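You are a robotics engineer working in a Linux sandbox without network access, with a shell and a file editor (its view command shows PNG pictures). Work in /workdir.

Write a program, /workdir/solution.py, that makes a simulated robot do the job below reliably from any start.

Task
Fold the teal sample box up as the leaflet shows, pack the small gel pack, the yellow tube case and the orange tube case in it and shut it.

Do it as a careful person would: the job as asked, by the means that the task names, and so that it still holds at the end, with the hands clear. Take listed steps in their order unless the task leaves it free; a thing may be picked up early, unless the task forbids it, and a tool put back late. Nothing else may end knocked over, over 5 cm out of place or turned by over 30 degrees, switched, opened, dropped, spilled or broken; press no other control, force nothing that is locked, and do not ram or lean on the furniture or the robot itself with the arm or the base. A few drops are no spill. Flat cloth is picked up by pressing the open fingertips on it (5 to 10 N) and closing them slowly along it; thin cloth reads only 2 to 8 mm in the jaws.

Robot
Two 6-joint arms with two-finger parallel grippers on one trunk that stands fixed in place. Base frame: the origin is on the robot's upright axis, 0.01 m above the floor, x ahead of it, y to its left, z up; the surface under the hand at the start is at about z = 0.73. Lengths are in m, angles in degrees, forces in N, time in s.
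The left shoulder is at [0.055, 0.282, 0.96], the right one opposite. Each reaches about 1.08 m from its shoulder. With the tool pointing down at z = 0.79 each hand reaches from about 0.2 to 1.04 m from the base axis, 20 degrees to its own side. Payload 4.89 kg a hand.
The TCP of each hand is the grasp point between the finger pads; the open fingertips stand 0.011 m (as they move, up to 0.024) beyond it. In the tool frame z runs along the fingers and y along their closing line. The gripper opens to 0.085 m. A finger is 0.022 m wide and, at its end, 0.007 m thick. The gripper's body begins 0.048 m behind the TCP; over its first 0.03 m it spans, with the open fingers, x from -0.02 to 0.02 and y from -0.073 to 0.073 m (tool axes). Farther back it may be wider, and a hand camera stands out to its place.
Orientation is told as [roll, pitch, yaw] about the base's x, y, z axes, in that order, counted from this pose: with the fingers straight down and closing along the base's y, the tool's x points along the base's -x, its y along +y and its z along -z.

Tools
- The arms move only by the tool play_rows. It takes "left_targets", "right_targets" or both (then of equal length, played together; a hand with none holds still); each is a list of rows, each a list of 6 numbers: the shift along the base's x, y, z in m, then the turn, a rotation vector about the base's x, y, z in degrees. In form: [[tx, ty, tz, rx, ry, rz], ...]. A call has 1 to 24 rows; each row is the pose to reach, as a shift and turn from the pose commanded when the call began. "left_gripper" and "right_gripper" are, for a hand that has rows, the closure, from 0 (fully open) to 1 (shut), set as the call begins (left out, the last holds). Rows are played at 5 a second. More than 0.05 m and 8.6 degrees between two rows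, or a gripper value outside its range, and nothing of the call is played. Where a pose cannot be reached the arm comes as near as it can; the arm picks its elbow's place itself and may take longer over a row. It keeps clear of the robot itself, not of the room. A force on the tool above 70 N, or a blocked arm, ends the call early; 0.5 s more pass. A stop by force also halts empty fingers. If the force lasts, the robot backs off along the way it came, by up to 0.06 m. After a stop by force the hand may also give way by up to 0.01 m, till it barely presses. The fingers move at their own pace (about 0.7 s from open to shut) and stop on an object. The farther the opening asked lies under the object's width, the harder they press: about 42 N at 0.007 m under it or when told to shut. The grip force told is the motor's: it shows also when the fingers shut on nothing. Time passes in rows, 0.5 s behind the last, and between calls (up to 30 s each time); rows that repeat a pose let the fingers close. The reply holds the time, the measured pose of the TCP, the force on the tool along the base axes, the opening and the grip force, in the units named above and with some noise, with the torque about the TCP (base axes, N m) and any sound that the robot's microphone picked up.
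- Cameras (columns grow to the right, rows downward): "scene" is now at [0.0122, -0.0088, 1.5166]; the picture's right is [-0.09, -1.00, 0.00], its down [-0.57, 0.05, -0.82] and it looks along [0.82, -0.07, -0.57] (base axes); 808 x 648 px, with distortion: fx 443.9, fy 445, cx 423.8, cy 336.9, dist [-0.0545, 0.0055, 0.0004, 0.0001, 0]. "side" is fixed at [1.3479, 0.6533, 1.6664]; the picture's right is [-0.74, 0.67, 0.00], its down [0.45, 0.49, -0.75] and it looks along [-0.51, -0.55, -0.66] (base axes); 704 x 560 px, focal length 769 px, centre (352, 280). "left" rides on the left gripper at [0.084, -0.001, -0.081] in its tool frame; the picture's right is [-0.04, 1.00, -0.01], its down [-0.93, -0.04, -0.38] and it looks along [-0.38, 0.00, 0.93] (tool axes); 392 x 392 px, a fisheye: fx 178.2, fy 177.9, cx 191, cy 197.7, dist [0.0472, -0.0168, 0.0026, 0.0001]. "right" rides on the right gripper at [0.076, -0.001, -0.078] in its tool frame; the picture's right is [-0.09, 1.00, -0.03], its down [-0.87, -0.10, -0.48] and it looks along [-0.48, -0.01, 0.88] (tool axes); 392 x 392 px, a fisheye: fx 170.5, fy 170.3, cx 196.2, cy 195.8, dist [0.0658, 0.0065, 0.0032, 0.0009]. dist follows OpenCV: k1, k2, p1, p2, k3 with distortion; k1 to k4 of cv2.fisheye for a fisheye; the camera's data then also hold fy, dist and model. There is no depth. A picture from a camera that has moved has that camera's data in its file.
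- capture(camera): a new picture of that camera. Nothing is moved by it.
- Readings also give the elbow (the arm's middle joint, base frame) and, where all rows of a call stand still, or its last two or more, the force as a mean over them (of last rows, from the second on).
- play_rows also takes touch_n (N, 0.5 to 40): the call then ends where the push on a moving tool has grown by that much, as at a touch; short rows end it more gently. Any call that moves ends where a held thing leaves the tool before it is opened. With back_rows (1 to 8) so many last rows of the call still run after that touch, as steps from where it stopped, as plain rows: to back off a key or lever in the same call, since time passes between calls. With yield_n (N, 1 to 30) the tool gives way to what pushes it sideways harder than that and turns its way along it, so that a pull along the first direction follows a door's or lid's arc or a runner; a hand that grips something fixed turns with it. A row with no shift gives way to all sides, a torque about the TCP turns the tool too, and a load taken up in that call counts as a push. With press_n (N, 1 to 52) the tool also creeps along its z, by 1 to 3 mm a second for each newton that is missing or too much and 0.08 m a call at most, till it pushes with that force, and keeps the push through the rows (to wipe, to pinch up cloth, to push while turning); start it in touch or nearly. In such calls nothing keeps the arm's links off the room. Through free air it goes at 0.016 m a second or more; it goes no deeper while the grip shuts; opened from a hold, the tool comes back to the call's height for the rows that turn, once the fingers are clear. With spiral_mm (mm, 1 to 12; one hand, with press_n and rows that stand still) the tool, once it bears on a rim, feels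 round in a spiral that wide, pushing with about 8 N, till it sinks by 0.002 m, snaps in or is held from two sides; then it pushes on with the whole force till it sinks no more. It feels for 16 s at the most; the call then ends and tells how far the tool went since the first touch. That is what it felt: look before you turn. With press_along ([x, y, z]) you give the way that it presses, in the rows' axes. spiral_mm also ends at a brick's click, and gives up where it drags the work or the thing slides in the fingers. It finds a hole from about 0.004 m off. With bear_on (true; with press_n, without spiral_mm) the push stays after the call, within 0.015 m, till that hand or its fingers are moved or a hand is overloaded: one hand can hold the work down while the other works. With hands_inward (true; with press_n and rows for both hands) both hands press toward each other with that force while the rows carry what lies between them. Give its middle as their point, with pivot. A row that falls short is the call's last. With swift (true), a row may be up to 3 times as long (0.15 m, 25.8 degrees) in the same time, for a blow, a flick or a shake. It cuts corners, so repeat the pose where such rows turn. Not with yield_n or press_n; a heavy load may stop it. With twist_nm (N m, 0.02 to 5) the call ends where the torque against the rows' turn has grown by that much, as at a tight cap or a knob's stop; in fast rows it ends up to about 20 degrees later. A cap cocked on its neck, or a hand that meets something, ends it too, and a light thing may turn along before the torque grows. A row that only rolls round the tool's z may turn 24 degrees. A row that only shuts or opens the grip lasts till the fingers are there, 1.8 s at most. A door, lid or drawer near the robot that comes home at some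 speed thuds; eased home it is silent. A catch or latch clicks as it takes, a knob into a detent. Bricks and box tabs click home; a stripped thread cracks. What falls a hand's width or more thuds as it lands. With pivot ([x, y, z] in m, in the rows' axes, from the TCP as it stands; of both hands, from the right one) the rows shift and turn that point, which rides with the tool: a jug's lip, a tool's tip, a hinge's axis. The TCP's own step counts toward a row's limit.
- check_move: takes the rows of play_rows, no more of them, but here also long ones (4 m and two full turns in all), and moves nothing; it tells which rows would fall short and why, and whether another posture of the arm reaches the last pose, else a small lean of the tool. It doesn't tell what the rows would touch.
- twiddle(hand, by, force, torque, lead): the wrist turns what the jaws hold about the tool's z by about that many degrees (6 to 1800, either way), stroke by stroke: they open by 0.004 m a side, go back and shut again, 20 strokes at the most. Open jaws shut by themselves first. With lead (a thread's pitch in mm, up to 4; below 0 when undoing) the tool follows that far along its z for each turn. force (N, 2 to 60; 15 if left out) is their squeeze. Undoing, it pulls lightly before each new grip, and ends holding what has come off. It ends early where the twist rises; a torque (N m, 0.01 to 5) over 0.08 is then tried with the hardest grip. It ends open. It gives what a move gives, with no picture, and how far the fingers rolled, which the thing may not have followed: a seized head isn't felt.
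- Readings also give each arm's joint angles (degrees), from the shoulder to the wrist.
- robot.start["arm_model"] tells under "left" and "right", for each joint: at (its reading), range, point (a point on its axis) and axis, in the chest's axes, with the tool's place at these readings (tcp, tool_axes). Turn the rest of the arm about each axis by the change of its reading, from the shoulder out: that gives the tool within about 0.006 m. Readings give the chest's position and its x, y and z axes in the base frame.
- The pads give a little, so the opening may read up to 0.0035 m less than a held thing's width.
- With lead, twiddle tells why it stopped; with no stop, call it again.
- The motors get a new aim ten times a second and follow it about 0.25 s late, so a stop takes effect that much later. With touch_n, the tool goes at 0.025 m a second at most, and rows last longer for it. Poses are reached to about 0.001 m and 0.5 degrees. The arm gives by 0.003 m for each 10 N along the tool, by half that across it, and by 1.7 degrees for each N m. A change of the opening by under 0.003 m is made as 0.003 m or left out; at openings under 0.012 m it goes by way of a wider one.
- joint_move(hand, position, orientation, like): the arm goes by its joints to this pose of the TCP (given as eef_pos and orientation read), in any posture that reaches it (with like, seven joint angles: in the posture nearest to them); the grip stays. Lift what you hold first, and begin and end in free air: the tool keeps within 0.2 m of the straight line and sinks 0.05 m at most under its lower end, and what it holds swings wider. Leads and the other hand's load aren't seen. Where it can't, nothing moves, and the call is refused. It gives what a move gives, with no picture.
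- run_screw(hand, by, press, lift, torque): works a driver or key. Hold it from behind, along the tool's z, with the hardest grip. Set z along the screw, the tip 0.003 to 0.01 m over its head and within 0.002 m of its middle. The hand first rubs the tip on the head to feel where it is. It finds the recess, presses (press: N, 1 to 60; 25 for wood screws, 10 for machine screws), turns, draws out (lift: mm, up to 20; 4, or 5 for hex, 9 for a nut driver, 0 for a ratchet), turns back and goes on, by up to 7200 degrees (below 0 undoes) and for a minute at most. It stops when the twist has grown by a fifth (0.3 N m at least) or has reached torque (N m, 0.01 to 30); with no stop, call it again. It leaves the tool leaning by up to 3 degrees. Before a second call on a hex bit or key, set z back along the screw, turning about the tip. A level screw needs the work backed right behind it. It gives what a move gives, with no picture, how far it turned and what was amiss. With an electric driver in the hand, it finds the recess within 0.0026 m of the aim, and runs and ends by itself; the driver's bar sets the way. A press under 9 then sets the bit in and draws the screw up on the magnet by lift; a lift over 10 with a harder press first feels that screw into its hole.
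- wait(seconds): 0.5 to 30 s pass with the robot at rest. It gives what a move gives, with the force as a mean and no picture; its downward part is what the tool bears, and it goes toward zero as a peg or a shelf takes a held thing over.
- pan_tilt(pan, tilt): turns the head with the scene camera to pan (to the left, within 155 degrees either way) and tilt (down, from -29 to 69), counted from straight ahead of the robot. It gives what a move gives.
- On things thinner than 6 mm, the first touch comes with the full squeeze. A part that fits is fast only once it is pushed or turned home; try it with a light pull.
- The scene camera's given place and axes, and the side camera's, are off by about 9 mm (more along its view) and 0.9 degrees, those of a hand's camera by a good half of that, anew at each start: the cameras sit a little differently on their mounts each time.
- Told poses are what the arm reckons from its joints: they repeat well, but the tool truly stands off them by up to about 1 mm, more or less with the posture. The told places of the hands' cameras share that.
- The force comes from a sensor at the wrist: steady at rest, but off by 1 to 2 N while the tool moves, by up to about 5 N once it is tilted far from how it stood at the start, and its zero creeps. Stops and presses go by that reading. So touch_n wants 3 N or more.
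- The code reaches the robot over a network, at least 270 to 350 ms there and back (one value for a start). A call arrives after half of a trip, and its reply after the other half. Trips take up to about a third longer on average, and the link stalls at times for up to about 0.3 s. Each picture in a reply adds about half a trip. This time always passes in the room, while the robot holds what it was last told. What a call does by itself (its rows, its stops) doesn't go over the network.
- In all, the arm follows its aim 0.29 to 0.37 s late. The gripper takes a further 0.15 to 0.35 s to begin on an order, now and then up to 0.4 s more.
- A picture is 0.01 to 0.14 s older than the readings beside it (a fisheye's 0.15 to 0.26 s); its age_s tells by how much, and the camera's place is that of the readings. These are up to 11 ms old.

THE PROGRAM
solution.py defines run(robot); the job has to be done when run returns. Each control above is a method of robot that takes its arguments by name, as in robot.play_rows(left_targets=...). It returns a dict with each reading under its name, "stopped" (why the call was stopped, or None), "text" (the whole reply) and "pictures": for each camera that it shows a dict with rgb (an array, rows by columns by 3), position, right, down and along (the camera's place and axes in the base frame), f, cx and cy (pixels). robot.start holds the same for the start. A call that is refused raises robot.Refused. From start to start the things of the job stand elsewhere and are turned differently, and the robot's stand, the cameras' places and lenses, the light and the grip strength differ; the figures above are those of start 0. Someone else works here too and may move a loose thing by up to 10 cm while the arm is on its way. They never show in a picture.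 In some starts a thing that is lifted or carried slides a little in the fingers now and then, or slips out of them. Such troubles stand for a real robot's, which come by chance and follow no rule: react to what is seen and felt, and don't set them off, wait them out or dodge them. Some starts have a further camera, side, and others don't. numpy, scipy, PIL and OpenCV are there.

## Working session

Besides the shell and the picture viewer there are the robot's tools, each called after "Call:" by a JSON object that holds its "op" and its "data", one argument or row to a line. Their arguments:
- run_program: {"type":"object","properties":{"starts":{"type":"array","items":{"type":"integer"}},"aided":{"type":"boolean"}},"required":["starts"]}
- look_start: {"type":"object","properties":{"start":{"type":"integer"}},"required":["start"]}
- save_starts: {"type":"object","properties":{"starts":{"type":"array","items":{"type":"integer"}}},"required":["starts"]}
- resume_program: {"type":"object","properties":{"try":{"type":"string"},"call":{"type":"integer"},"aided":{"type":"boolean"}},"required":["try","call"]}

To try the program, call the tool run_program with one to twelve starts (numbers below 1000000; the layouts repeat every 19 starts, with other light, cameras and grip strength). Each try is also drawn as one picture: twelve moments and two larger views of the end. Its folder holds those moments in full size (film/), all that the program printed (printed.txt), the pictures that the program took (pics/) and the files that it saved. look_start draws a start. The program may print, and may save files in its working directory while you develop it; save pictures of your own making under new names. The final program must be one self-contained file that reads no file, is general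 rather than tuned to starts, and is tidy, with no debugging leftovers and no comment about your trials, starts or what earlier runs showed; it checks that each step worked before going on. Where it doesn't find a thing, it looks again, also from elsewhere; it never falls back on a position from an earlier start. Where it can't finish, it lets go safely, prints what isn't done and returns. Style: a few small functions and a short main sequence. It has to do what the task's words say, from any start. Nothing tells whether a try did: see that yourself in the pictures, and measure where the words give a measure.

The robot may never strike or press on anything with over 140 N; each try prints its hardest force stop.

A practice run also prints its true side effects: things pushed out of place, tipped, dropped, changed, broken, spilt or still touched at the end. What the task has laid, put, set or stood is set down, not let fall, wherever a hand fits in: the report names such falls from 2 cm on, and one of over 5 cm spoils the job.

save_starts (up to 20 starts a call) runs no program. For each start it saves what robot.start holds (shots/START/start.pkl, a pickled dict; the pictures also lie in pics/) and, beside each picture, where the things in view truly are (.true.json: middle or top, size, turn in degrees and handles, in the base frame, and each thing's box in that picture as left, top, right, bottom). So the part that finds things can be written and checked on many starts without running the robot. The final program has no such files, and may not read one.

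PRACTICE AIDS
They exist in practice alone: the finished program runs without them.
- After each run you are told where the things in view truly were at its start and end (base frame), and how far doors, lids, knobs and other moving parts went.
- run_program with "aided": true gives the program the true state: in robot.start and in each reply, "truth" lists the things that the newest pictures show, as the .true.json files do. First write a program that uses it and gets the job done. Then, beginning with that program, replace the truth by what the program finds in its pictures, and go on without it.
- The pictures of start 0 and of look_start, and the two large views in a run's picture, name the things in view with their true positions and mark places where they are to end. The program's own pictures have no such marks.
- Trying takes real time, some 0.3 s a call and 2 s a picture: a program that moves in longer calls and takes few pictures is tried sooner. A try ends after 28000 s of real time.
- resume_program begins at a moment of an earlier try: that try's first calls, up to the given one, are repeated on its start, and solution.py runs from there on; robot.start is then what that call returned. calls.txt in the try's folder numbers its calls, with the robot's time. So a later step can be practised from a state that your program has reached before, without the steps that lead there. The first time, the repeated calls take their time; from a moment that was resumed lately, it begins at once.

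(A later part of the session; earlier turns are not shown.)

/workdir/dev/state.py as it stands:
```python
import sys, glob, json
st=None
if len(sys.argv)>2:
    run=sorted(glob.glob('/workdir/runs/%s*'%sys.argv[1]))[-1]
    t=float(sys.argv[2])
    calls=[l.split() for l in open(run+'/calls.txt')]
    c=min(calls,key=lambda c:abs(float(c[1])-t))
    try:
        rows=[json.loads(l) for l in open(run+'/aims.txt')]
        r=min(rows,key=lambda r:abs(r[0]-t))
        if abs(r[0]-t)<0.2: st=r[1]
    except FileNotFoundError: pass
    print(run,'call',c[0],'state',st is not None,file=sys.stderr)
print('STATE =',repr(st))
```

```bash
cd /workdir && cat mk.sh && wc -l src/*.py solution.py
```

```text
#!/bin/bash
# mk.sh [extra.py [RUN TIME]] : dev build; mk.sh final : clean build
cd /workdir
if [ "$1" = final ]; then cat src/[a-z]_*.py > solution.py; else
(cat src/[a-z]_*.py; python3 dev/state.py $2 $3; cat src/dev.py; [ -f "$1" ] && cat $1) > solution.py; fi
python3 -m py_compile solution.py; date
  161 src/a_motion.py
  135 src/b_vision.py
   43 src/c_look.py
  236 src/d_fold.py
   75 src/dev.py
  138 src/e_pack.py
   68 src/f_shut.py
   35 src/g_main.py
  892 solution.py
 1783 total
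```

```bash
cd /workdir && cat src/a_motion.py src/d_fold.py
```

```text
"""Folds the teal sample box, packs the gel pack and both tube cases in it and shuts it.

Lengths are in mm. Most places are given in the box's frame: u toward the lid, v to the left and
z up from the table. s is 1 for the left hand or side and -1 for the right one.
"""
from collections import namedtuple
from itertools import product

import cv2
import numpy as np
from scipy.ndimage import binary_fill_holes, binary_opening, map_coordinates
from scipy.optimize import least_squares
from scipy.spatial.transform import Rotation

HANDS = {1: "left", -1: "right"}
FINGER_END = np.array([11, 7.5, 24])  # a corner of the shut fingers' end, from the TCP
X, Y, Z = np.eye(3)
norm = np.linalg.norm


class Trouble(Exception):
    """A step has not worked."""


def check(worked, fault):
    if not worked:
        raise Trouble(fault)


def vec(*numbers):
    return np.array(numbers, float)


def cs(degrees):
    return vec(np.cos(np.radians(degrees)), np.sin(np.radians(degrees)))


def turn(axis, degrees):
    return Rotation.from_rotvec(np.radians(degrees) * np.asarray(axis, float)).as_matrix()


class Frame:
    """A place and a turn on the table."""

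    def __init__(self, origin, yaw):
        self.origin, self.yaw, self.axes = vec(*origin), yaw, turn(Z, yaw)

    def world(self, points):
        return self.origin + np.asarray(points, float) @ self.axes.T

    def local(self, points):
        return (points - self.origin) @ self.axes

    def moved(self, u, v, spin):
        return Frame(self.world((u, v, 0)), self.yaw + spin)


# ---------------------------------------------------------------- moving

def tool(yaw=0, left=0, away=0):
    """Fingers down, turned by yaw; then the wrist leans to the left and toward the lid."""
    return turn(X, -left) @ turn(Y, away) @ turn(Z, yaw) @ np.diag([-1.0, 1.0, -1.0])


def stance(s, lean=0, away=0):
    """The hand with its camera, and its lean, to its own side."""
    return turn(Y, away) @ tool(-90 * s, lean * s)


def from_shoulder(s, place):
    return (place - vec(60, 420 * s, 0)) * (1, 1, 0)


class Arms:
    """The robot, where its hands are aimed, and what is known of the box and the cameras."""

    def __init__(self, robot):
        self.robot, self.reply, self.clicks = robot, robot.start, 0
        self.aim = {s: self.measured(s) for s in HANDS}
        self.box = self.home = Frame((700, 0, 735), 0)  # the middle of the work area, till the box is found
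        self.mounts = {camera: np.zeros(6) for camera in ("scene", "left", "right")}

    def read(self, s, what):
        return np.array(self.reply[f"{HANDS[s]}_{what}"], float)

    def measured(self, s):
        angles = Rotation.from_euler("xyz", self.read(s, "orientation"), degrees=True)
        return 1000 * self.read(s, "eef_pos"), angles.as_matrix() @ tool()

    def force(self, s):
        return self.read(s, "ft_force") @ self.box.axes

    def pose(self, point, R, toward=0 * Z, frame=None):
        """The TCP's pose that puts the fingers' end, or its edge toward some side, on a point of the box's frame."""
        frame = frame or self.box
        offset = FINGER_END * (*np.sign(np.round(toward @ R, 6))[:2], 1)
        return frame.world(point - R @ offset), frame.axes @ R

    def rows(self, s, poses, step):
        out, (p0, R0) = [], self.aim[s]
        for p, R, *own_step in poses:
            spin = Rotation.from_matrix(R @ R0.T).as_rotvec(degrees=True)
            n = int(max(norm(p - p0) / min(own_step + [step]), norm(spin) / 8.4)) + 1
            out += [(p0 + (p - p0) * k / n, turn(spin, k / n) @ R0) for k in range(1, n + 1)]
            p0, R0 = p, R
        return out

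    def move(self, ways, step=45, opening=None, rest=0, **options):
        """Leads hands through poses (place, turn and, if slower, mm a row). True if it was stopped."""
        ways = {s: self.rows(s, poses or [self.aim[s]], step) for s, poses in ways.items()}
        count = max(map(len, ways.values())) + rest
        for first in range(0, count, 24):
            call = dict(options)
            for s, way in ways.items():
                (p0, R0), part = self.aim[s], (way + way[-1:] * count)[first:min(first + 24, count)]
                call[HANDS[s] + "_targets"] = [
                    np.r_[(p - p0) / 1000, Rotation.from_matrix(R @ R0.T).as_rotvec(degrees=True)].tolist()
                    for p, R in part]
                if opening is not None and first == 0:
                    call[HANDS[s] + "_gripper"] = float(np.clip(1 - opening / 85, 0, 1))
                self.aim[s] = part[-1]
            self.reply = self.robot.play_rows(**call)
            self.clicks += self.reply["text"].count("click")
            short = "out of reach" in self.reply["text"]
            if short or self.reply["stopped"]:
                self.aim.update({s: self.measured(s) for s in ways})
                check(not short, "a place is out of reach")
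                check("passed its limit" not in self.reply["text"], "a hand has run into something")
                return True
        return False

    def wait(self, seconds):
        self.reply = self.robot.wait(seconds=seconds)

    def felt(self, s, poses):
        """Leads a hand through poses and tells how the force on it, taken at rest, has changed."""
        self.wait(0.8)
        before = self.force(s)
        self.move({s: poses})
        self.wait(0.8)
        return self.force(s) - before

    def grip(self, s, opening):
        """Opens or shuts a hand where it is and tells the opening that it comes to."""
        self.move({s: []}, opening=opening, rest=3)
        return 1000 * self.read(s, "width")

    def bear(self, s, pose, newtons):
        """Sets the shut fingers down at a pose and leaves them pressing there, by the arm's own give."""
        p, R = pose
        out = from_shoulder(s, p)
        aim = p - newtons * (0.11 * out / norm(out) + 0.47 * Z)
        self.move({s: [(p + 60 * Z, R), (p + 9 * Z, R, 25), (p, R, 5), (aim, R, 7)]})
        check(self.force(s)[2] > 0.4 * newtons, "the fingers have not come to bear on the box")

    def rise(self, s, height=75):
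        """Eases a hand off what it presses on and takes it straight up."""
        p, R = self.measured(s)[0], self.aim[s][1]
        self.move({s: [(p, R, 9), (vec(*p[:2], max(p[2], self.box.origin[2] + height + FINGER_END[2])), R, 30)]})


# ---------------------------------------------------------------- folding

def aside(A, s, u=0):
    return A.pose((u, 160 * s, 100), stance(s))


def look_from_aside(A, s, outline):
    A.move({s: [aside(A, s)]}, rest=2)
    look(A, outline)


def too_far(A, s, u, v):
    """By how much a wrist over this place would be beyond easy reach; v counts toward the hand's own side."""
    return norm(from_shoulder(s, A.home.world((u, s * v, 0)))) - 885


def far_hand(A):
    """The hand that best reaches behind the lid."""
    return min(HANDS, key=lambda s: too_far(A, s, 285, 150))


def hold(A, s, u, v, newtons=45):
    """Presses the card onto the table."""
    A.bear(s, A.pose((u, s * v, 3), stance(s, 24), -Z), newtons)


def fold_plane(A, s, hinge, out, lean=0):
    """Poses with the edge of the fingers that faces a crease so far out from it and so high."""
    R = stance(s, 0, -lean) if out[1] else tool(0, s * lean)
    return lambda far, z: A.pose(vec(*hinge, z - 1.5 * out[0]) + far * out, R, -out - Z)


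def lift_edge(A, s, at, length):
    """Slides the fingers against a flat panel's cut edge and takes it up. Tells how far off the edge was met."""
    edge, r, off = at(length, 0)[0], length - 7, 0
    for _ in range(6):
        A.move({s: [at(length + 8, 75), (*at(length + 8, 8), 25), (*at(length + 8, -2), 5)]})
        for _ in range(3):
            A.move({s: [at(off + r, -2)]}, step=4)
            expected, off = off, (A.measured(s)[0] - edge) @ (at(length + 1, 0)[0] - edge)
            if off > expected - 2:
                break
        heights = [z for z in (2, 6, 12, 20, 28, 45, 60) if z < 0.8 * r] + [0.85 * r]
        A.move({s: [at(off + np.sqrt(r * r - z * z), z) for z in heights]})
        if norm(A.felt(s, [at(off + r, 0.7 * length), at(off + length + 5, length / 2)])) > 1.8:
            return off + 1
    raise Trouble("a panel does not come up")


def crease(A, s, plane, length, end, dwell=2):
    """Raises a panel and bends it on to the angle end, from which it springs back by about half."""
    def push(angles):
        r = length - 9.5
        return [at(length * c + 1.5 * n, length * n - 9.5) if c > 0.01 else at(r * c + 1.5 * n, 1.5 + r * n - 1.5 * c)
                for c, n in map(cs, angles)]

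    off = lift_edge(A, s, plane, length)
    at = lambda far, z: plane(far + off, z)
    A.move({s: [at(length + 5, length / 6)] + push((25, 40, 55, 70, *np.linspace(90, end, 6)))}, rest=dwell)
    check(norm(A.felt(s, push(np.linspace(end, 0.55 * end, 5)) + [at(35, 35)])) > 1.5, "a panel has not been folded")
    A.move({s: [at(35, 75)]})


def fold_ear(A, s, way):
    """Turns a side's back ear (way 1) in square, or its front ear (-1) so that it will lean on the front wall."""
    def push(angles):
        for angle in angles:
            c, n = cs(angle)
            off, z = 1.5 + 11 * abs(c) + 9 * abs(n), np.interp(angle, (40, 100, 130, 170), (10, 24, 24, 12))
            yield at(58 + r * c + off * n, 95 - r * n + off * c, z, np.interp(angle, (50, 90), (18, 0)))

    back = np.clip(too_far(A, s, 105 * way, 50) / 5, 0, 14)
    at = lambda u, v, z, lean=0: A.pose((way * u, s * v, z), stance(s, lean, -back))
    r, end = (34, 165) if way > 0 else (38, 125)
    for _ in range(3):
        look_from_aside(A, s, ENDS)
        A.move({s: [at(58 + r, 135, 65, 18), at(58 + r, 135, 10, 18), *push(range(-10, 91, 20))]}, step=30)
        A.move({s: list(push(np.linspace(90, end, 5)))}, step=15, rest=3)
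        A.move({s: [at(25, 58, 25), at(25, 62, 70), at(62 - 2 * way, 66, 66)]}, step=35)
        top_edge = A.felt(s, [(*at(62 - 2 * way, 66, 40), 5)])[2]
        A.rise(s)
        if top_edge > 2.2:
            return
    raise Trouble("an ear does not turn in")


def fold_sides(A, s):
    """Raises both sides and turns their four ears in; hand s is left holding the box down."""
    for holder, v in ((s, 15), (-s, 42)):
        hold(A, holder, 0, v)
        A.rise(-holder)
        look_from_aside(A, -holder, ENDS)
        crease(A, -holder, fold_plane(A, -holder, (0, -91.5 * holder), -holder * Y), 45, 158, dwell=28)
    for way in (-1, 1):
        fold_ear(A, s, way)
    hold(A, s, 40, 15)
    A.rise(-s)
    for way in (-1, 1):
        fold_ear(A, -s, way)


def front_point(wall, roll, r):
    """A point on the inner wall's outer face, r from its crease, for angles of the front wall and of its roll."""
    along = lambda angle: vec(-cs(angle)[0], cs(angle)[1])
    return (vec(-61.5, 1.5) + 45 * along(wall) + 7 * along(wall + roll / 2)
            + r * along(wall + roll) + 1.5 * along(wall + roll - 90))


def pinch_side(A, s):
    at = lambda v, z: A.pose((15, s * v, z), tool(180))
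    A.rise(s)
    A.move({s: [at(60, 80), at(97, 65), (*at(97, 8), 25)]}, opening=40)
    A.move({s: [at(91.5, 6)]}, step=3, opening=0, rest=4)
    check(0.001 < A.read(s, "width") < 0.007, "the side is not in the fingers")


def front_is_up(A, u):
    """True if the head camera sees the table under the front wall as far in as u."""
    return View(A, "scene").sees(teal, A.box.world([(u, v, 3) for v in range(-72, 73, 8)])).mean() < 0.25


def lift_front(A, s):
    look_from_aside(A, s, ENDS)
    for _ in range(4):
        lift_edge(A, s, fold_plane(A, s, (-61.5, 0), -X), 95)
        if front_is_up(A, -142):
            return
    raise Trouble("the front wall does not come up")


def roll_front(A, s):
    """Hand s raises the front wall and rolls it over the ears, while the other hand keeps a side upright."""
    push = lambda u, z, away=-8, face=X: A.pose((u, 11 * s, z - 2), stance(s, 10, away), face - Z)
    raising = lambda *angles: [push(*front_point(a, min(15, 2 * a - 30), 44) - (0, 19)) for a in angles]
    A.move({s: [push(-165, 45), (*push(-165, 9), 20)] + raising(17, 25, 35, 45, 55, 65, 75, 85)}, rest=3)
    A.move({s: raising(70, 55, 40)})
    check(front_is_up(A, -118), "the front wall has not been raised")
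    pinch_side(A, -s)
    A.move({s: raising(55, 70, 85)})
    A.move({s: [push(*front_point(90, roll, 26)) for roll in (35, 55, 75, 90)]}, step=4)
    A.move({s: [push(*p, -X) for p in ((-32.5, 48, 0), (-31, 42, 5), (-31.5, 35, 10), (-34, 28, 15))]}, step=3)


def leave_side(A, s):
    """Lets go of the side and goes round to the front, with the fingers open."""
    A.grip(s, 20)
    A.move({s: [A.pose((15, 91.5 * s, 58), tool(180, 8 * s))]})
    A.move({s: [A.pose((0, 160 * s, 80), tool(-150 * s, 12 * s)), A.pose((-90, 160 * s, 80), stance(s)),
                A.pose((-130, 90 * s, 70), tool(-20 * s, 0, -22))]}, opening=50)


def lock_front(A, s):
    """Hand s pushes the inner wall upright against the other hand, then presses its tabs into the floor's slots."""
    inside = lambda u, z, away=22: A.pose((u, 10 * s, z), stance(s, 22, away), -X - Z)
    outside = lambda u, z: A.pose((u, 5 * s, z), tool(0, 0, -30), X)
    A.clicks = 0
    A.move({s: [inside(u, z, 8) for u, z in ((-33, 20), (-36, 11), (-37, 5), (-37, -2))]}, step=3)
    leave_side(A, -s)
    for far, newtons in ((76, 20), (84, 30), (90, 40)):
        A.move({-s: [outside(-100, 40), (*outside(-72, 20), 12), (*outside(-61, 20), 4)]})
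        A.move({s: [inside(-42, 4), inside(-66, 7), inside(-far, 7)]}, step=3, rest=2)
        A.move({s: [inside(-42, 8)]}, step=8, rest=2)
        A.move({s: [inside(-38, 75)], -s: [outside(-125, 40)]})
        A.bear(s, A.pose((-54, 10 * s, 48), stance(s, 22), -Z), newtons)
        A.rise(s)
        if A.clicks >= 2:
            return A.rise(-s, 90)
        A.move({s: [inside(-25, 75), (*inside(-25, 4), 20)]})
    raise Trouble("the inner wall's tabs do not click home")


def round_front_wall(A, s, z, tipped=0):
    hinge = vec(61.5, 0, 1.5)
    return A.pose(hinge + turn(Y, tipped) @ (vec(-58, 0, z) - hinge), stance(s, 22, tipped))


def take_tray(A, s, tipped=0):
    A.move({s: [round_front_wall(A, s, 80, tipped), (*round_front_wall(A, s, 19, tipped), 25)]}, opening=36)
    check(7.5 < A.grip(s, 6) < 13, "the front wall is not in the fingers")


def put_tray(A, s, nearer):
    """Slides the tray till it stands so much nearer than the flat box lay, and lets go of it."""
    A.box = A.home.moved(-nearer, 0, 0)
    A.move({s: [round_front_wall(A, s, 21)]}, step=15)
    A.grip(s, 30)
    A.rise(s)
    A.grip(s, 0)


def fold_back_wall(A, s):
    """With the lid held down, hand s tips the tray up about the back wall's crease and lets it back to rest."""
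    at = lambda angle, r: A.pose((61.5 - r * cs(angle)[0], 5 * s, 1.5 + r * cs(angle)[1]), tool(0, 24 * s), X - Z)
    for r in (123.5, 122, 120.5):
        A.move({s: [at(28, 160)]}, rest=4)
        look(A, tray_outline)
        way = [(*at(15, 136), 20), (*at(16, r), 4)] + [at(angle, r) for angle in (16, 18, 22, *range(29, 102, 8))]
        tipped = norm(A.felt(s, way)) > 3
        A.move({s: [at(angle, r + 2) for angle in range(95, 46, -8)] + [at(47, 165)]})
        if tipped:
            return A.move({s: [aside(A, s, -40)]})
    raise Trouble("the back wall does not fold")


def fold_lid(A, s):
    """Folds the back wall, the wings so far that they stay square, and the flap less, so that it will grip."""
    wing = lambda hand: crease(A, hand, fold_plane(A, hand, (172, 87 * hand), hand * Y, 15), 36, 185)
    hold(A, -s, 168, 21)
    fold_back_wall(A, s)
    wing(s)
    crease(A, s, fold_plane(A, s, (220, 21 * s), X, 28), 36, 110)
    hold(A, s, 172, 45)
    A.rise(-s)
    wing(-s)
    take_tray(A, -s, tipped=35)
    A.rise(s)
    A.move({s: [aside(A, s, 100)]})
    A.move({-s: [round_front_wall(A, -s, 21, tipped) for tipped in range(30, -1, -6)]})


def fold_box(A):
    home = A.home
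    s = 1 if home.yaw > np.degrees(np.arctan2(home.origin[1], home.origin[0])) else -1  # its wrist can turn right round
    fold_sides(A, s)
    lift_front(A, -s)
    roll_front(A, -s)
    lock_front(A, -s)
    A.move({hand: [aside(A, hand, -40)] for hand in HANDS}, opening=0, rest=2)
    look(A, tray_outline)
    s = far_hand(A)
    take_tray(A, s)
    put_tray(A, s, np.clip(max(too_far(A, s, 285, 150), too_far(A, -s, 165, 116)), 85, 125))
    fold_lid(A, s)
    put_tray(A, -s, np.clip(too_far(A, s, 205, 135), 65, 100))
```

Call:
{"op": "run_program", "data": {
  "starts": [57,58,59,60,61,62,63,64,65,66,67,68],
  "aided": true
}}

```text
start 57: the program ran to its end; ended at 655 s after 304 calls; force stops 0; side effects: none; picture: runs/057_start57/film.png
truly, at the start (base frame, m): teal sample box middle [0.756, 0.013, 0.732], turned -100.0 degrees; small gel pack middle [0.74, 0.238, 0.739]; teal sample box inside top [0.757, 0.012, 0.733], turned -100.0 degrees; yellow tube case middle [0.891, -0.203, 0.741], turned -7.0 degrees; orange tube case middle [0.666, -0.204, 0.741], turned -158.0 degrees; teal sample box right side middle [0.735, -0.1, 0.732], turned to 0.0 degrees (shut 90.0, open 0.0); teal sample box right front ear middle [0.65, -0.084, 0.732], turned to -0.0 degrees (shut 90.0, open 0.0); teal sample box right back ear middle [0.817, -0.115, 0.732], turned to 0.0 degrees (shut 90.0, open 0.0); teal sample box left front ear middle [0.691, 0.14, 0.732], turned to -0.0 degrees (shut 90.0, open 0.0); teal sample box right lid wing middle [0.9, -0.119, 0.732], turned to 0.0 degrees (shut 90.0, open 0.0); teal sample box left side middle [0.776, 0.125, 0.732], turned to 0.0 degrees (shut 90.0, open 0.0); teal sample box front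 wall middle [0.673, 0.028, 0.732], turned to -0.0 degrees (shut 90.0, open 0.0); teal sample box wall top middle [0.647, 0.032, 0.732], turned to -0.0 degrees (shut 90.0, open 0.0); teal sample box back wall middle [0.838, -0.003, 0.732], turned to -0.0 degrees (shut 90.0, open 0.0); teal sample box inner wall middle [0.622, 0.037, 0.732], turned to 0.0 degrees (shut 90.0, open 0.0); teal sample box left back ear middle [0.858, 0.11, 0.732], turned to 0.0 degrees (shut 90.0, open 0.0)
truly, at the end (base frame, m): teal sample box middle [0.689, 0.028, 0.732], turned -101.0 degrees; small gel pack middle [0.705, 0.082, 0.742]; teal sample box inside top [0.691, 0.028, 0.733], turned -101.0 degrees; yellow tube case middle [0.683, -0.027, 0.744], turned -101.0 degrees; orange tube case middle [0.694, 0.026, 0.744], turned 78.0 degrees; teal sample box left front ear middle [0.644, 0.101, 0.754], turned to 89.6 degrees (shut 90.0, open 0.0); teal sample box left side middle [0.707, 0.118, 0.754], turned to 90.3 degrees (shut 90.0, open 0.0); teal sample box left lid wing middle [0.71, 0.111, 0.761], turned to 96.8 degrees (shut 90.0, open 0.0); teal sample box wall top middle [0.632, 0.04, 0.777], turned to 83.6 degrees (shut 90.0, open 0.0)
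truly, parts that move: teal sample box right side turns from 90 (shut) to 0 (open) degrees: 0 at the start, 0 to 149.6 on the way, 89.8 at the end; teal sample box right front ear turns from 90 (shut) to 0 (open) degrees: -0 at the start, -40.6 to 125.7 on the way, 89.6 at the end; teal sample box right back ear turns from 90 (shut) to 0 (open) degrees: 0 at the start, -40.6 to 165.4 on the way, 89.4 at the end; teal sample box left front ear turns from 90 (shut) to 0 (open) degrees: -0 at the start, -36.4 to 127.3 on the way, 89.6 at the end; teal sample box right lid wing turns from 90 (shut) to 0 (open) degrees: 0 at the start, 0 to 172 on the way, 96.6 at the end; teal sample box left side turns from 90 (shut) to 0 (open) degrees: 0 at the start, 0 to 148.6 on the way, 90.3 at the end; teal sample box front wall turns from 90 (shut) to 0 (open) degrees: -0 at the start, -0 to 90.6 on the way, 89.4 at the end; teal sample box wall top turns from 90 (shut) to 0 (open) degrees: -0 at the start, -0 to 98.5 on the way, 83.6 at the end

start 58: the program ran to its end; ended at 637 s after 305 calls; force stops 0; side effects: none; picture: runs/057_start58/film.png
truly, at the start (base frame, m): teal sample box middle [0.701, 0.084, 0.733], turned -120.0 degrees; small gel pack middle [0.698, 0.306, 0.74]; teal sample box inside top [0.703, 0.083, 0.734], turned -120.0 degrees; yellow tube case middle [0.68, -0.154, 0.741], turned 62.0 degrees; orange tube case middle [0.83, -0.162, 0.741], turned 169.0 degrees; teal sample box left front ear middle [0.684, 0.226, 0.733], turned to -0.0 degrees (shut 90.0, open 0.0); teal sample box left side middle [0.759, 0.182, 0.733], turned to 0.0 degrees (shut 90.0, open 0.0); teal sample box inner wall middle [0.584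, 0.152, 0.733], turned to 0.0 degrees (shut 90.0, open 0.0); teal sample box wall top middle [0.606, 0.139, 0.733], turned to -0.0 degrees (shut 90.0, open 0.0); teal sample box front wall middle [0.629, 0.126, 0.733], turned to -0.0 degrees (shut 90.0, open 0.0); teal sample box left back ear middle [0.831, 0.14, 0.733], turned to 0.0 degrees (shut 90.0, open 0.0); teal sample box right side middle [0.644, -0.015, 0.733], turned to 0.0 degrees (shut 90.0, open 0.0); teal sample box right front ear middle [0.569, 0.029, 0.733], turned to -0.0 degrees (shut 90.0, open 0.0); teal sample box right back ear middle [0.716, -0.057, 0.733], turned to 0.0 degrees (shut 90.0, open 0.0); teal lab t-shirt middle [0.9, 0.534, 0.777], its own corners (two of the hem, then the upper outer ends) [[0.937, 0.633, 0.733], [0.921, 0.601, 0.733], [0.856, 0.629, 0.762], [0.87, 0.628, 0.735]], the middle of its top edge [0.881, 0.474, 0.81], 12% lying open; teal sample box back wall middle [0.774, 0.041, 0.733], turned to -0.0 degrees (shut 90.0, open 0.0)
truly, at the end (base frame, m): teal sample box middle [0.644, 0.118, 0.733], turned -121.0 degrees; small gel pack middle [0.678, 0.161, 0.744]; teal sample box inside top [0.646, 0.118, 0.734], turned -121.0 degrees; yellow tube case middle [0.619, 0.066, 0.744], turned 58.0 degrees; orange tube case middle [0.648, 0.112, 0.744], turned 59.0 degrees; teal sample box left front ear middle [0.627, 0.202, 0.755], turned to 89.6 degrees (shut 90.0, open 0.0); teal sample box wall top middle [0.594, 0.149, 0.778], turned to 88.7 degrees (shut 90.0, open 0.0); teal sample box front wall middle [0.591, 0.151, 0.755], turned to 89.3 degrees (shut 90.0, open 0.0); teal sample box inner wall middle [0.597, 0.147, 0.756], turned to 90.4 degrees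 (shut 90.0, open 0.0); teal sample box lid flap middle [0.601, 0.145, 0.759], turned to 86.5 degrees (shut 90.0, open 0.0); teal sample box left side middle [0.692, 0.197, 0.755], turned to 90.3 degrees (shut 90.0, open 0.0); teal sample box left lid wing middle [0.692, 0.189, 0.761], turned to 96.5 degrees (shut 90.0, open 0.0); teal sample box right front ear middle [0.561, 0.095, 0.755], turned to 89.6 degrees (shut 90.0, open 0.0); teal sample box lid middle [0.65, 0.115, 0.777], turned to 93.0 degrees (shut 90.0, open 0.0); teal sample box left back ear middle [0.728, 0.144, 0.755], turned to 89.4 degrees (shut 90.0, open 0.0); teal sample box right lid wing middle [0.604, 0.043, 0.761], turned to 96.4 degrees (shut 90.0, open 0.0)
truly, parts that move: teal sample box left front ear turns from 90 (shut) to 0 (open) degrees: -0 at the start, -27.9 to 126.8 on the way, 89.6 at the end; teal sample box left side turns from 90 (shut) to 0 (open) degrees: 0 at the start, 0 to 146.4 on the way, 90.3 at the end; teal sample box inner wall turns from 90 (shut) to 0 (open) degrees: 0 at the start, -1.3 to 108.4 on the way, 90.4 at the end; teal sample box wall top turns from 90 (shut) to 0 (open) degrees: -0 at the start, -0 to 98.5 on the way, 88.7 at the end; teal sample box front wall turns from 90 (shut) to 0 (open) degrees: -0 at the start, -0 to 90.6 on the way, 89.3 at the end; teal sample box left back ear turns from 90 (shut) to 0 (open) degrees: 0 at the start, -27.9 to 167.7 on the way, 89.4 at the end; teal sample box right side turns from 90 (shut) to 0 (open) degrees: 0 at the start, 0 to 151.5 on the way, 89.9 at the end; teal sample box right front ear turns from 90 (shut) to 0 (open) degrees: -0 at the start, -48.1 to 126.8 on the way, 89.6 at the end

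start 59: the program ran to its end; ended at 640 s after 324 calls; force stops 0; side effects: none; picture: runs/057_start59/film.png
truly, at the start (base frame, m): teal sample box middle [0.709, 0.044, 0.739], turned -53.0 degrees; small gel pack middle [0.687, 0.228, 0.746]; teal sample box inside top [0.71, 0.045, 0.74], turned -53.0 degrees; yellow tube case middle [0.673, -0.23, 0.747], turned 22.0 degrees; orange tube case middle [0.878, -0.172, 0.747], turned -68.0 degrees; teal sample box inner wall middle [0.601, -0.038, 0.739], turned to 0.0 degrees (shut 90.0, open 0.0); teal sample box wall top middle [0.621, -0.023, 0.739], turned to -0.0 degrees (shut 90.0, open 0.0); teal sample box left side middle [0.64, 0.135, 0.739], turned to 0.0 degrees (shut 90.0, open 0.0); teal sample box left back ear middle [0.707, 0.185, 0.739], turned to 0.0 degrees (shut 90.0, open 0.0); teal sample box right front ear middle [0.709, -0.099, 0.739], turned to -0.0 degrees (shut 90.0, open 0.0); teal sample box front wall middle [0.642, -0.007, 0.739], turned to -0.0 degrees (shut 90.0, open 0.0); teal sample box left front ear middle [0.571, 0.082, 0.739], turned to -0.0 degrees (shut 90.0, open 0.0); teal sample box left lid wing middle [0.779, 0.227, 0.739], turned to 0.0 degrees (shut 90.0, open 0.0); teal sample box right side middle [0.778, -0.047, 0.739], turned to 0.0 degrees (shut 90.0, open 0.0); teal sample box back wall middle [0.776, 0.095, 0.739], turned to -0.0 degrees (shut 90.0, open 0.0); teal sample box lid middle [0.839, 0.142, 0.739], turned to -0.0 degrees (shut 90.0, open 0.0)
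truly, at the end (base frame, m): teal sample box middle [0.659, 0.002, 0.739], turned -53.0 degrees; small gel pack middle [0.629, 0.049, 0.749]; teal sample box inside top [0.66, 0.003, 0.74], turned -53.0 degrees; yellow tube case middle [0.697, -0.042, 0.75], turned -53.0 degrees; orange tube case middle [0.663, 0.002, 0.75], turned -52.0 degrees; teal sample box left side middle [0.603, 0.075, 0.761], turned to 89.9 degrees (shut 90.0, open 0.0); teal sample box left lid wing middle [0.611, 0.072, 0.767], turned to 96.4 degrees (shut 90.0, open 0.0); teal sample box right front ear middle [0.65, -0.084, 0.761], turned to 89.6 degrees (shut 90.0, open 0.0); teal sample box left back ear middle [0.665, 0.09, 0.761], turned to 89.4 degrees (shut 90.0, open 0.0); teal sample box wall top middle [0.612, -0.034, 0.784], turned to 84.9 degrees (shut 90.0, open 0.0); teal sample box front wall middle [0.61, -0.036, 0.761], turned to 89.4 degrees (shut 90.0, open 0.0)
truly, parts that move: teal sample box inner wall turns from 90 (shut) to 0 (open) degrees: 0 at the start, -1.2 to 108.6 on the way, 94.2 at the end; teal sample box wall top turns from 90 (shut) to 0 (open) degrees: -0 at the start, -0 to 98.6 on the way, 84.9 at the end; teal sample box left side turns from 90 (shut) to 0 (open) degrees: 0 at the start, 0 to 150.2 on the way, 89.9 at the end; teal sample box left back ear turns from 90 (shut) to 0 (open) degrees: 0 at the start, -43 to 166 on the way, 89.4 at the end; teal sample box right front ear turns from 90 (shut) to 0 (open) degrees: -0 at the start, -29.8 to 128 on the way, 89.6 at the end; teal sample box front wall turns from 90 (shut) to 0 (open) degrees: -0 at the start, -0 to 90.6 on the way, 89.4 at the end; teal sample box left front ear turns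 from 90 (shut) to 0 (open) degrees: -0 at the start, -43 to 127.8 on the way, 89.6 at the end; teal sample box left lid wing turns from 90 (shut) to 0 (open) degrees: 0 at the start, 0 to 172 on the way, 96.4 at the end

start 60: the program ran to its end; ended at 648 s after 322 calls; force stops 0; side effects: none; picture: runs/057_start60/film.png
truly, at the start (base frame, m): teal sample box middle [0.61, 0.046, 0.735], turned -85.0 degrees; small gel pack middle [0.611, 0.216, 0.743]; teal sample box inside top [0.612, 0.046, 0.737], turned -85.0 degrees; yellow tube case middle [0.584, -0.238, 0.743], turned 179.0 degrees; orange tube case middle [0.695, -0.205, 0.743], turned -179.0 degrees; teal sample box left side middle [0.6, 0.159, 0.735], turned to 0.0 degrees (shut 90.0, open 0.0); teal sample box left back ear middle [0.684, 0.166, 0.735], turned to 0.0 degrees (shut 90.0, open 0.0); teal sample box left front ear middle [0.514, 0.152, 0.735], turned to -0.0 degrees (shut 90.0, open 0.0); teal sample box left lid wing middle [0.766, 0.163, 0.735], turned to 0.0 degrees (shut 90.0, open 0.0); teal sample box right side middle [0.619, -0.068, 0.735], turned to 0.0 degrees (shut 90.0, open 0.0); teal sample box right back ear middle [0.703, -0.061, 0.735], turned to 0.0 degrees (shut 90.0, open 0.0); teal sample box back wall middle [0.694, 0.053, 0.735], turned to -0.0 degrees (shut 90.0, open 0.0); teal sample box right front ear middle [0.533, -0.075, 0.735], turned to -0.0 degrees (shut 90.0, open 0.0); teal sample box front wall middle [0.526, 0.039, 0.735], turned to -0.0 degrees (shut 90.0, open 0.0); teal sample box wall top middle [0.5, 0.036, 0.735], turned to -0.0 degrees (shut 90.0, open 0.0); teal sample box right lid wing middle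 [0.784, -0.043, 0.735], turned to 0.0 degrees (shut 90.0, open 0.0)
truly, at the end (base frame, m): teal sample box middle [0.542, 0.037, 0.735], turned -85.0 degrees; small gel pack middle [0.541, 0.094, 0.746]; teal sample box inside top [0.544, 0.037, 0.737], turned -85.0 degrees; yellow tube case middle [0.55, -0.019, 0.746], turned 94.0 degrees; orange tube case middle [0.547, 0.036, 0.746], turned 94.0 degrees; teal sample box left side middle [0.534, 0.128, 0.758], turned to 90.0 degrees (shut 90.0, open 0.0); teal sample box left lid wing middle [0.539, 0.122, 0.764], turned to 97.0 degrees (shut 90.0, open 0.0); teal sample box left front ear middle [0.478, 0.095, 0.758], turned to 89.6 degrees (shut 90.0, open 0.0); teal sample box left back ear middle [0.594, 0.108, 0.758], turned to 89.4 degrees (shut 90.0, open 0.0); teal lab t-shirt middle [0.827, 0.46, 0.78], its own corners (two of the hem, then the upper outer ends) [[0.869, 0.558, 0.736], [0.851, 0.527, 0.735], [0.788, 0.557, 0.764], [0.802, 0.556, 0.738]], the middle of its top edge [0.805, 0.402, 0.813], 12% lying open; teal sample box right side middle [0.55, -0.054, 0.758], turned to 90.2 degrees (shut 90.0, open 0.0); teal sample box wall top middle [0.484, 0.032, 0.781], turned to 87.4 degrees (shut 90.0, open 0.0); teal sample box lid middle [0.549, 0.037, 0.78], turned to 92.8 degrees (shut 90.0, open 0.0); teal sample box right lid wing middle [0.554, -0.047, 0.764], turned to 96.9 degrees (shut 90.0, open 0.0); teal sample box lid flap middle [0.492, 0.033, 0.762], turned to 86.7 degrees (shut 90.0, open 0.0); teal sample box inner wall middle [0.487, 0.032, 0.759], turned to 91.7 degrees (shut 90.0, open 0.0)
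truly, parts that move: teal sample box left side turns from 90 (shut) to 0 (open) degrees: 0 at the start, 0 to 149.9 on the way, 90 at the end; teal sample box left back ear turns from 90 (shut) to 0 (open) degrees: 0 at the start, -42 to 166.5 on the way, 89.4 at the end; teal sample box left front ear turns from 90 (shut) to 0 (open) degrees: -0 at the start, -42 to 127.6 on the way, 89.6 at the end; teal sample box left lid wing turns from 90 (shut) to 0 (open) degrees: 0 at the start, 0 to 172 on the way, 97 at the end; teal sample box right side turns from 90 (shut) to 0 (open) degrees: 0 at the start, 0 to 149.8 on the way, 90.2 at the end; teal sample box right back ear turns from 90 (shut) to 0 (open) degrees: 0 at the start, -41.4 to 166.3 on the way, 89.4 at the end; teal sample box back wall turns from 90 (shut) to 0 (open) degrees: -0 at the start, -0.3 to 90.6 on the way, 87.2 at the end; teal sample box right front ear turns from 90 (shut) to 0 (open) degrees: -0 at the start, -41.4 to 126 on the way, 89.6 at the end

start 61: the program ran to its end; ended at 654 s after 321 calls; force stops 0; side effects: none; picture: runs/057_start61/film.png
truly, at the start (base frame, m): teal sample box middle [0.722, 0.016, 0.742], turned -83.0 degrees; small gel pack middle [0.655, 0.203, 0.75]; teal sample box inside top [0.723, 0.016, 0.743], turned -83.0 degrees; yellow tube case middle [0.716, -0.217, 0.749], turned -64.0 degrees; orange tube case middle [0.617, -0.256, 0.749], turned 116.0 degrees; teal sample box left front ear middle [0.622, 0.119, 0.742], turned to -0.0 degrees (shut 90.0, open 0.0); teal sample box left side middle [0.708, 0.129, 0.742], turned to 0.0 degrees (shut 90.0, open 0.0); teal sample box inner wall middle [0.587,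 -0.001, 0.742], turned to 0.0 degrees (shut 90.0, open 0.0); teal sample box wall top middle [0.612, 0.003, 0.742], turned to -0.0 degrees (shut 90.0, open 0.0); teal sample box front wall middle [0.638, 0.006, 0.742], turned to -0.0 degrees (shut 90.0, open 0.0); teal sample box right front ear middle [0.649, -0.108, 0.742], turned to -0.0 degrees (shut 90.0, open 0.0); teal sample box right side middle [0.736, -0.097, 0.742], turned to 0.0 degrees (shut 90.0, open 0.0); teal sample box right back ear middle [0.819, -0.087, 0.742], turned to 0.0 degrees (shut 90.0, open 0.0); teal sample box left back ear middle [0.791, 0.139, 0.742], turned to 0.0 degrees (shut 90.0, open 0.0); teal sample box right lid wing middle [0.899, -0.066, 0.742], turned to 0.0 degrees (shut 90.0, open 0.0); teal sample box back wall middle [0.805, 0.026, 0.742], turned to -0.0 degrees (shut 90.0, open 0.0)
truly, at the end (base frame, m): teal sample box middle [0.654, 0.007, 0.742], turned -83.0 degrees; small gel pack middle [0.652, 0.061, 0.753]; teal sample box inside top [0.656, 0.007, 0.743], turned -83.0 degrees; yellow tube case middle [0.667, -0.051, 0.752], turned -83.0 degrees; orange tube case middle [0.66, 0.002, 0.752], turned 97.0 degrees; teal sample box left side middle [0.643, 0.097, 0.764], turned to 89.8 degrees (shut 90.0, open 0.0); teal sample box left lid wing middle [0.648, 0.091, 0.771], turned to 97.3 degrees (shut 90.0, open 0.0); teal sample box left front ear middle [0.589, 0.062, 0.764], turned to 89.6 degrees (shut 90.0, open 0.0); teal sample box right front ear middle [0.604, -0.063, 0.764], turned to 89.6 degrees (shut 90.0, open 0.0); teal sample box right side middle [0.665, -0.084, 0.764], turned to 90.1 degrees (shut 90.0, open 0.0); teal sample box right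 lid wing middle [0.669, -0.077, 0.771], turned to 96.9 degrees (shut 90.0, open 0.0); teal lab t-shirt middle [0.862, 0.435, 0.786], its own corners (two of the hem, then the upper outer ends) [[0.9, 0.534, 0.742], [0.884, 0.502, 0.742], [0.819, 0.53, 0.771], [0.833, 0.529, 0.744]], the middle of its top edge [0.842, 0.376, 0.819], 12% lying open; teal sample box left back ear middle [0.704, 0.079, 0.764], turned to 89.4 degrees (shut 90.0, open 0.0)
truly, parts that move: teal sample box left front ear turns from 90 (shut) to 0 (open) degrees: -0 at the start, -38.8 to 127.6 on the way, 89.6 at the end; teal sample box left side turns from 90 (shut) to 0 (open) degrees: 0 at the start, 0 to 149.1 on the way, 89.8 at the end; teal sample box inner wall turns from 90 (shut) to 0 (open) degrees: 0 at the start, -1.6 to 109 on the way, 92.8 at the end; teal sample box wall top turns from 90 (shut) to 0 (open) degrees: -0 at the start, -0 to 98.4 on the way, 86.3 at the end; teal sample box front wall turns from 90 (shut) to 0 (open) degrees: -0 at the start, -0 to 90.6 on the way, 89.3 at the end; teal sample box right front ear turns from 90 (shut) to 0 (open) degrees: -0 at the start, -28.8 to 127.6 on the way, 89.6 at the end; teal sample box right side turns from 90 (shut) to 0 (open) degrees: 0 at the start, 0 to 146.8 on the way, 90.1 at the end; teal sample box right back ear turns from 90 (shut) to 0 (open) degrees: 0 at the start, -28.7 to 167.2 on the way, 89.4 at the end

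start 62: the program ran to its end; ended at 612 s after 304 calls; force stops 0; side effects: none; picture: runs/057_start62/film.png
truly, at the start (base frame, m): teal sample box middle [0.642, 0.024, 0.74], turned -93.0 degrees; small gel pack middle [0.628, 0.225, 0.747]; teal sample box inside top [0.644, 0.024, 0.741], turned -93.0 degrees; yellow tube case middle [0.591, -0.243, 0.749], turned -70.0 degrees; orange tube case middle [0.701, -0.211, 0.749], turned 46.0 degrees; teal sample box left front ear middle [0.562, 0.143, 0.74], turned to -0.0 degrees (shut 90.0, open 0.0); teal sample box left side middle [0.648, 0.138, 0.74], turned to 0.0 degrees (shut 90.0, open 0.0); teal sample box wall top middle [0.532, 0.03, 0.74], turned to -0.0 degrees (shut 90.0, open 0.0); teal sample box inner wall middle [0.507, 0.031, 0.74], turned to 0.0 degrees (shut 90.0, open 0.0); teal sample box front wall middle [0.558, 0.029, 0.74], turned to -0.0 degrees (shut 90.0, open 0.0); teal sample box left back ear middle [0.732, 0.134, 0.74], turned to 0.0 degrees (shut 90.0, open 0.0); teal sample box right front ear middle [0.55, -0.085, 0.74], turned to -0.0 degrees (shut 90.0, open 0.0); teal sample box back wall middle [0.727, 0.02, 0.74], turned to -0.0 degrees (shut 90.0, open 0.0); teal sample box right side middle [0.637, -0.09, 0.74], turned to 0.0 degrees (shut 90.0, open 0.0); teal sample box left lid wing middle [0.813, 0.119, 0.74], turned to 0.0 degrees (shut 90.0, open 0.0); teal sample box right back ear middle [0.72, -0.094, 0.74], turned to 0.0 degrees (shut 90.0, open 0.0)
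truly, at the end (base frame, m): teal sample box middle [0.576, 0.027, 0.74], turned -94.0 degrees; small gel pack middle [0.586, 0.079, 0.75]; teal sample box inside top [0.578, 0.027, 0.741], turned -94.0 degrees; yellow tube case middle [0.578, -0.031, 0.752], turned -94.0 degrees; orange tube case middle [0.58, 0.02, 0.752], turned 86.0 degrees; teal sample box left side middle [0.582, 0.118, 0.763], turned to 90.5 degrees (shut 90.0, open 0.0); teal sample box left lid wing middle [0.586, 0.112, 0.769], turned to 96.8 degrees (shut 90.0, open 0.0); teal sample box left front ear middle [0.522, 0.094, 0.762], turned to 89.6 degrees (shut 90.0, open 0.0); teal sample box right side middle [0.57, -0.064, 0.763], turned to 90.0 degrees (shut 90.0, open 0.0); teal sample box left back ear middle [0.639, 0.089, 0.762], turned to 89.4 degrees (shut 90.0, open 0.0); teal sample box right lid wing middle [0.575, -0.058, 0.769], turned to 97.0 degrees (shut 90.0, open 0.0); teal sample box wall top middle [0.518, 0.031, 0.785], turned to 85.5 degrees (shut 90.0, open 0.0); teal sample box lid flap middle [0.526, 0.031, 0.768], turned to 87.2 degrees (shut 90.0, open 0.0); teal sample box front wall middle [0.515, 0.031, 0.763], turned to 89.4 degrees (shut 90.0, open 0.0); teal sample box right front ear middle [0.514, -0.032, 0.763], turned to 89.6 degrees (shut 90.0, open 0.0); teal sample box inner wall middle [0.522, 0.031, 0.763], turned to 93.6 degrees (shut 90.0, open 0.0)
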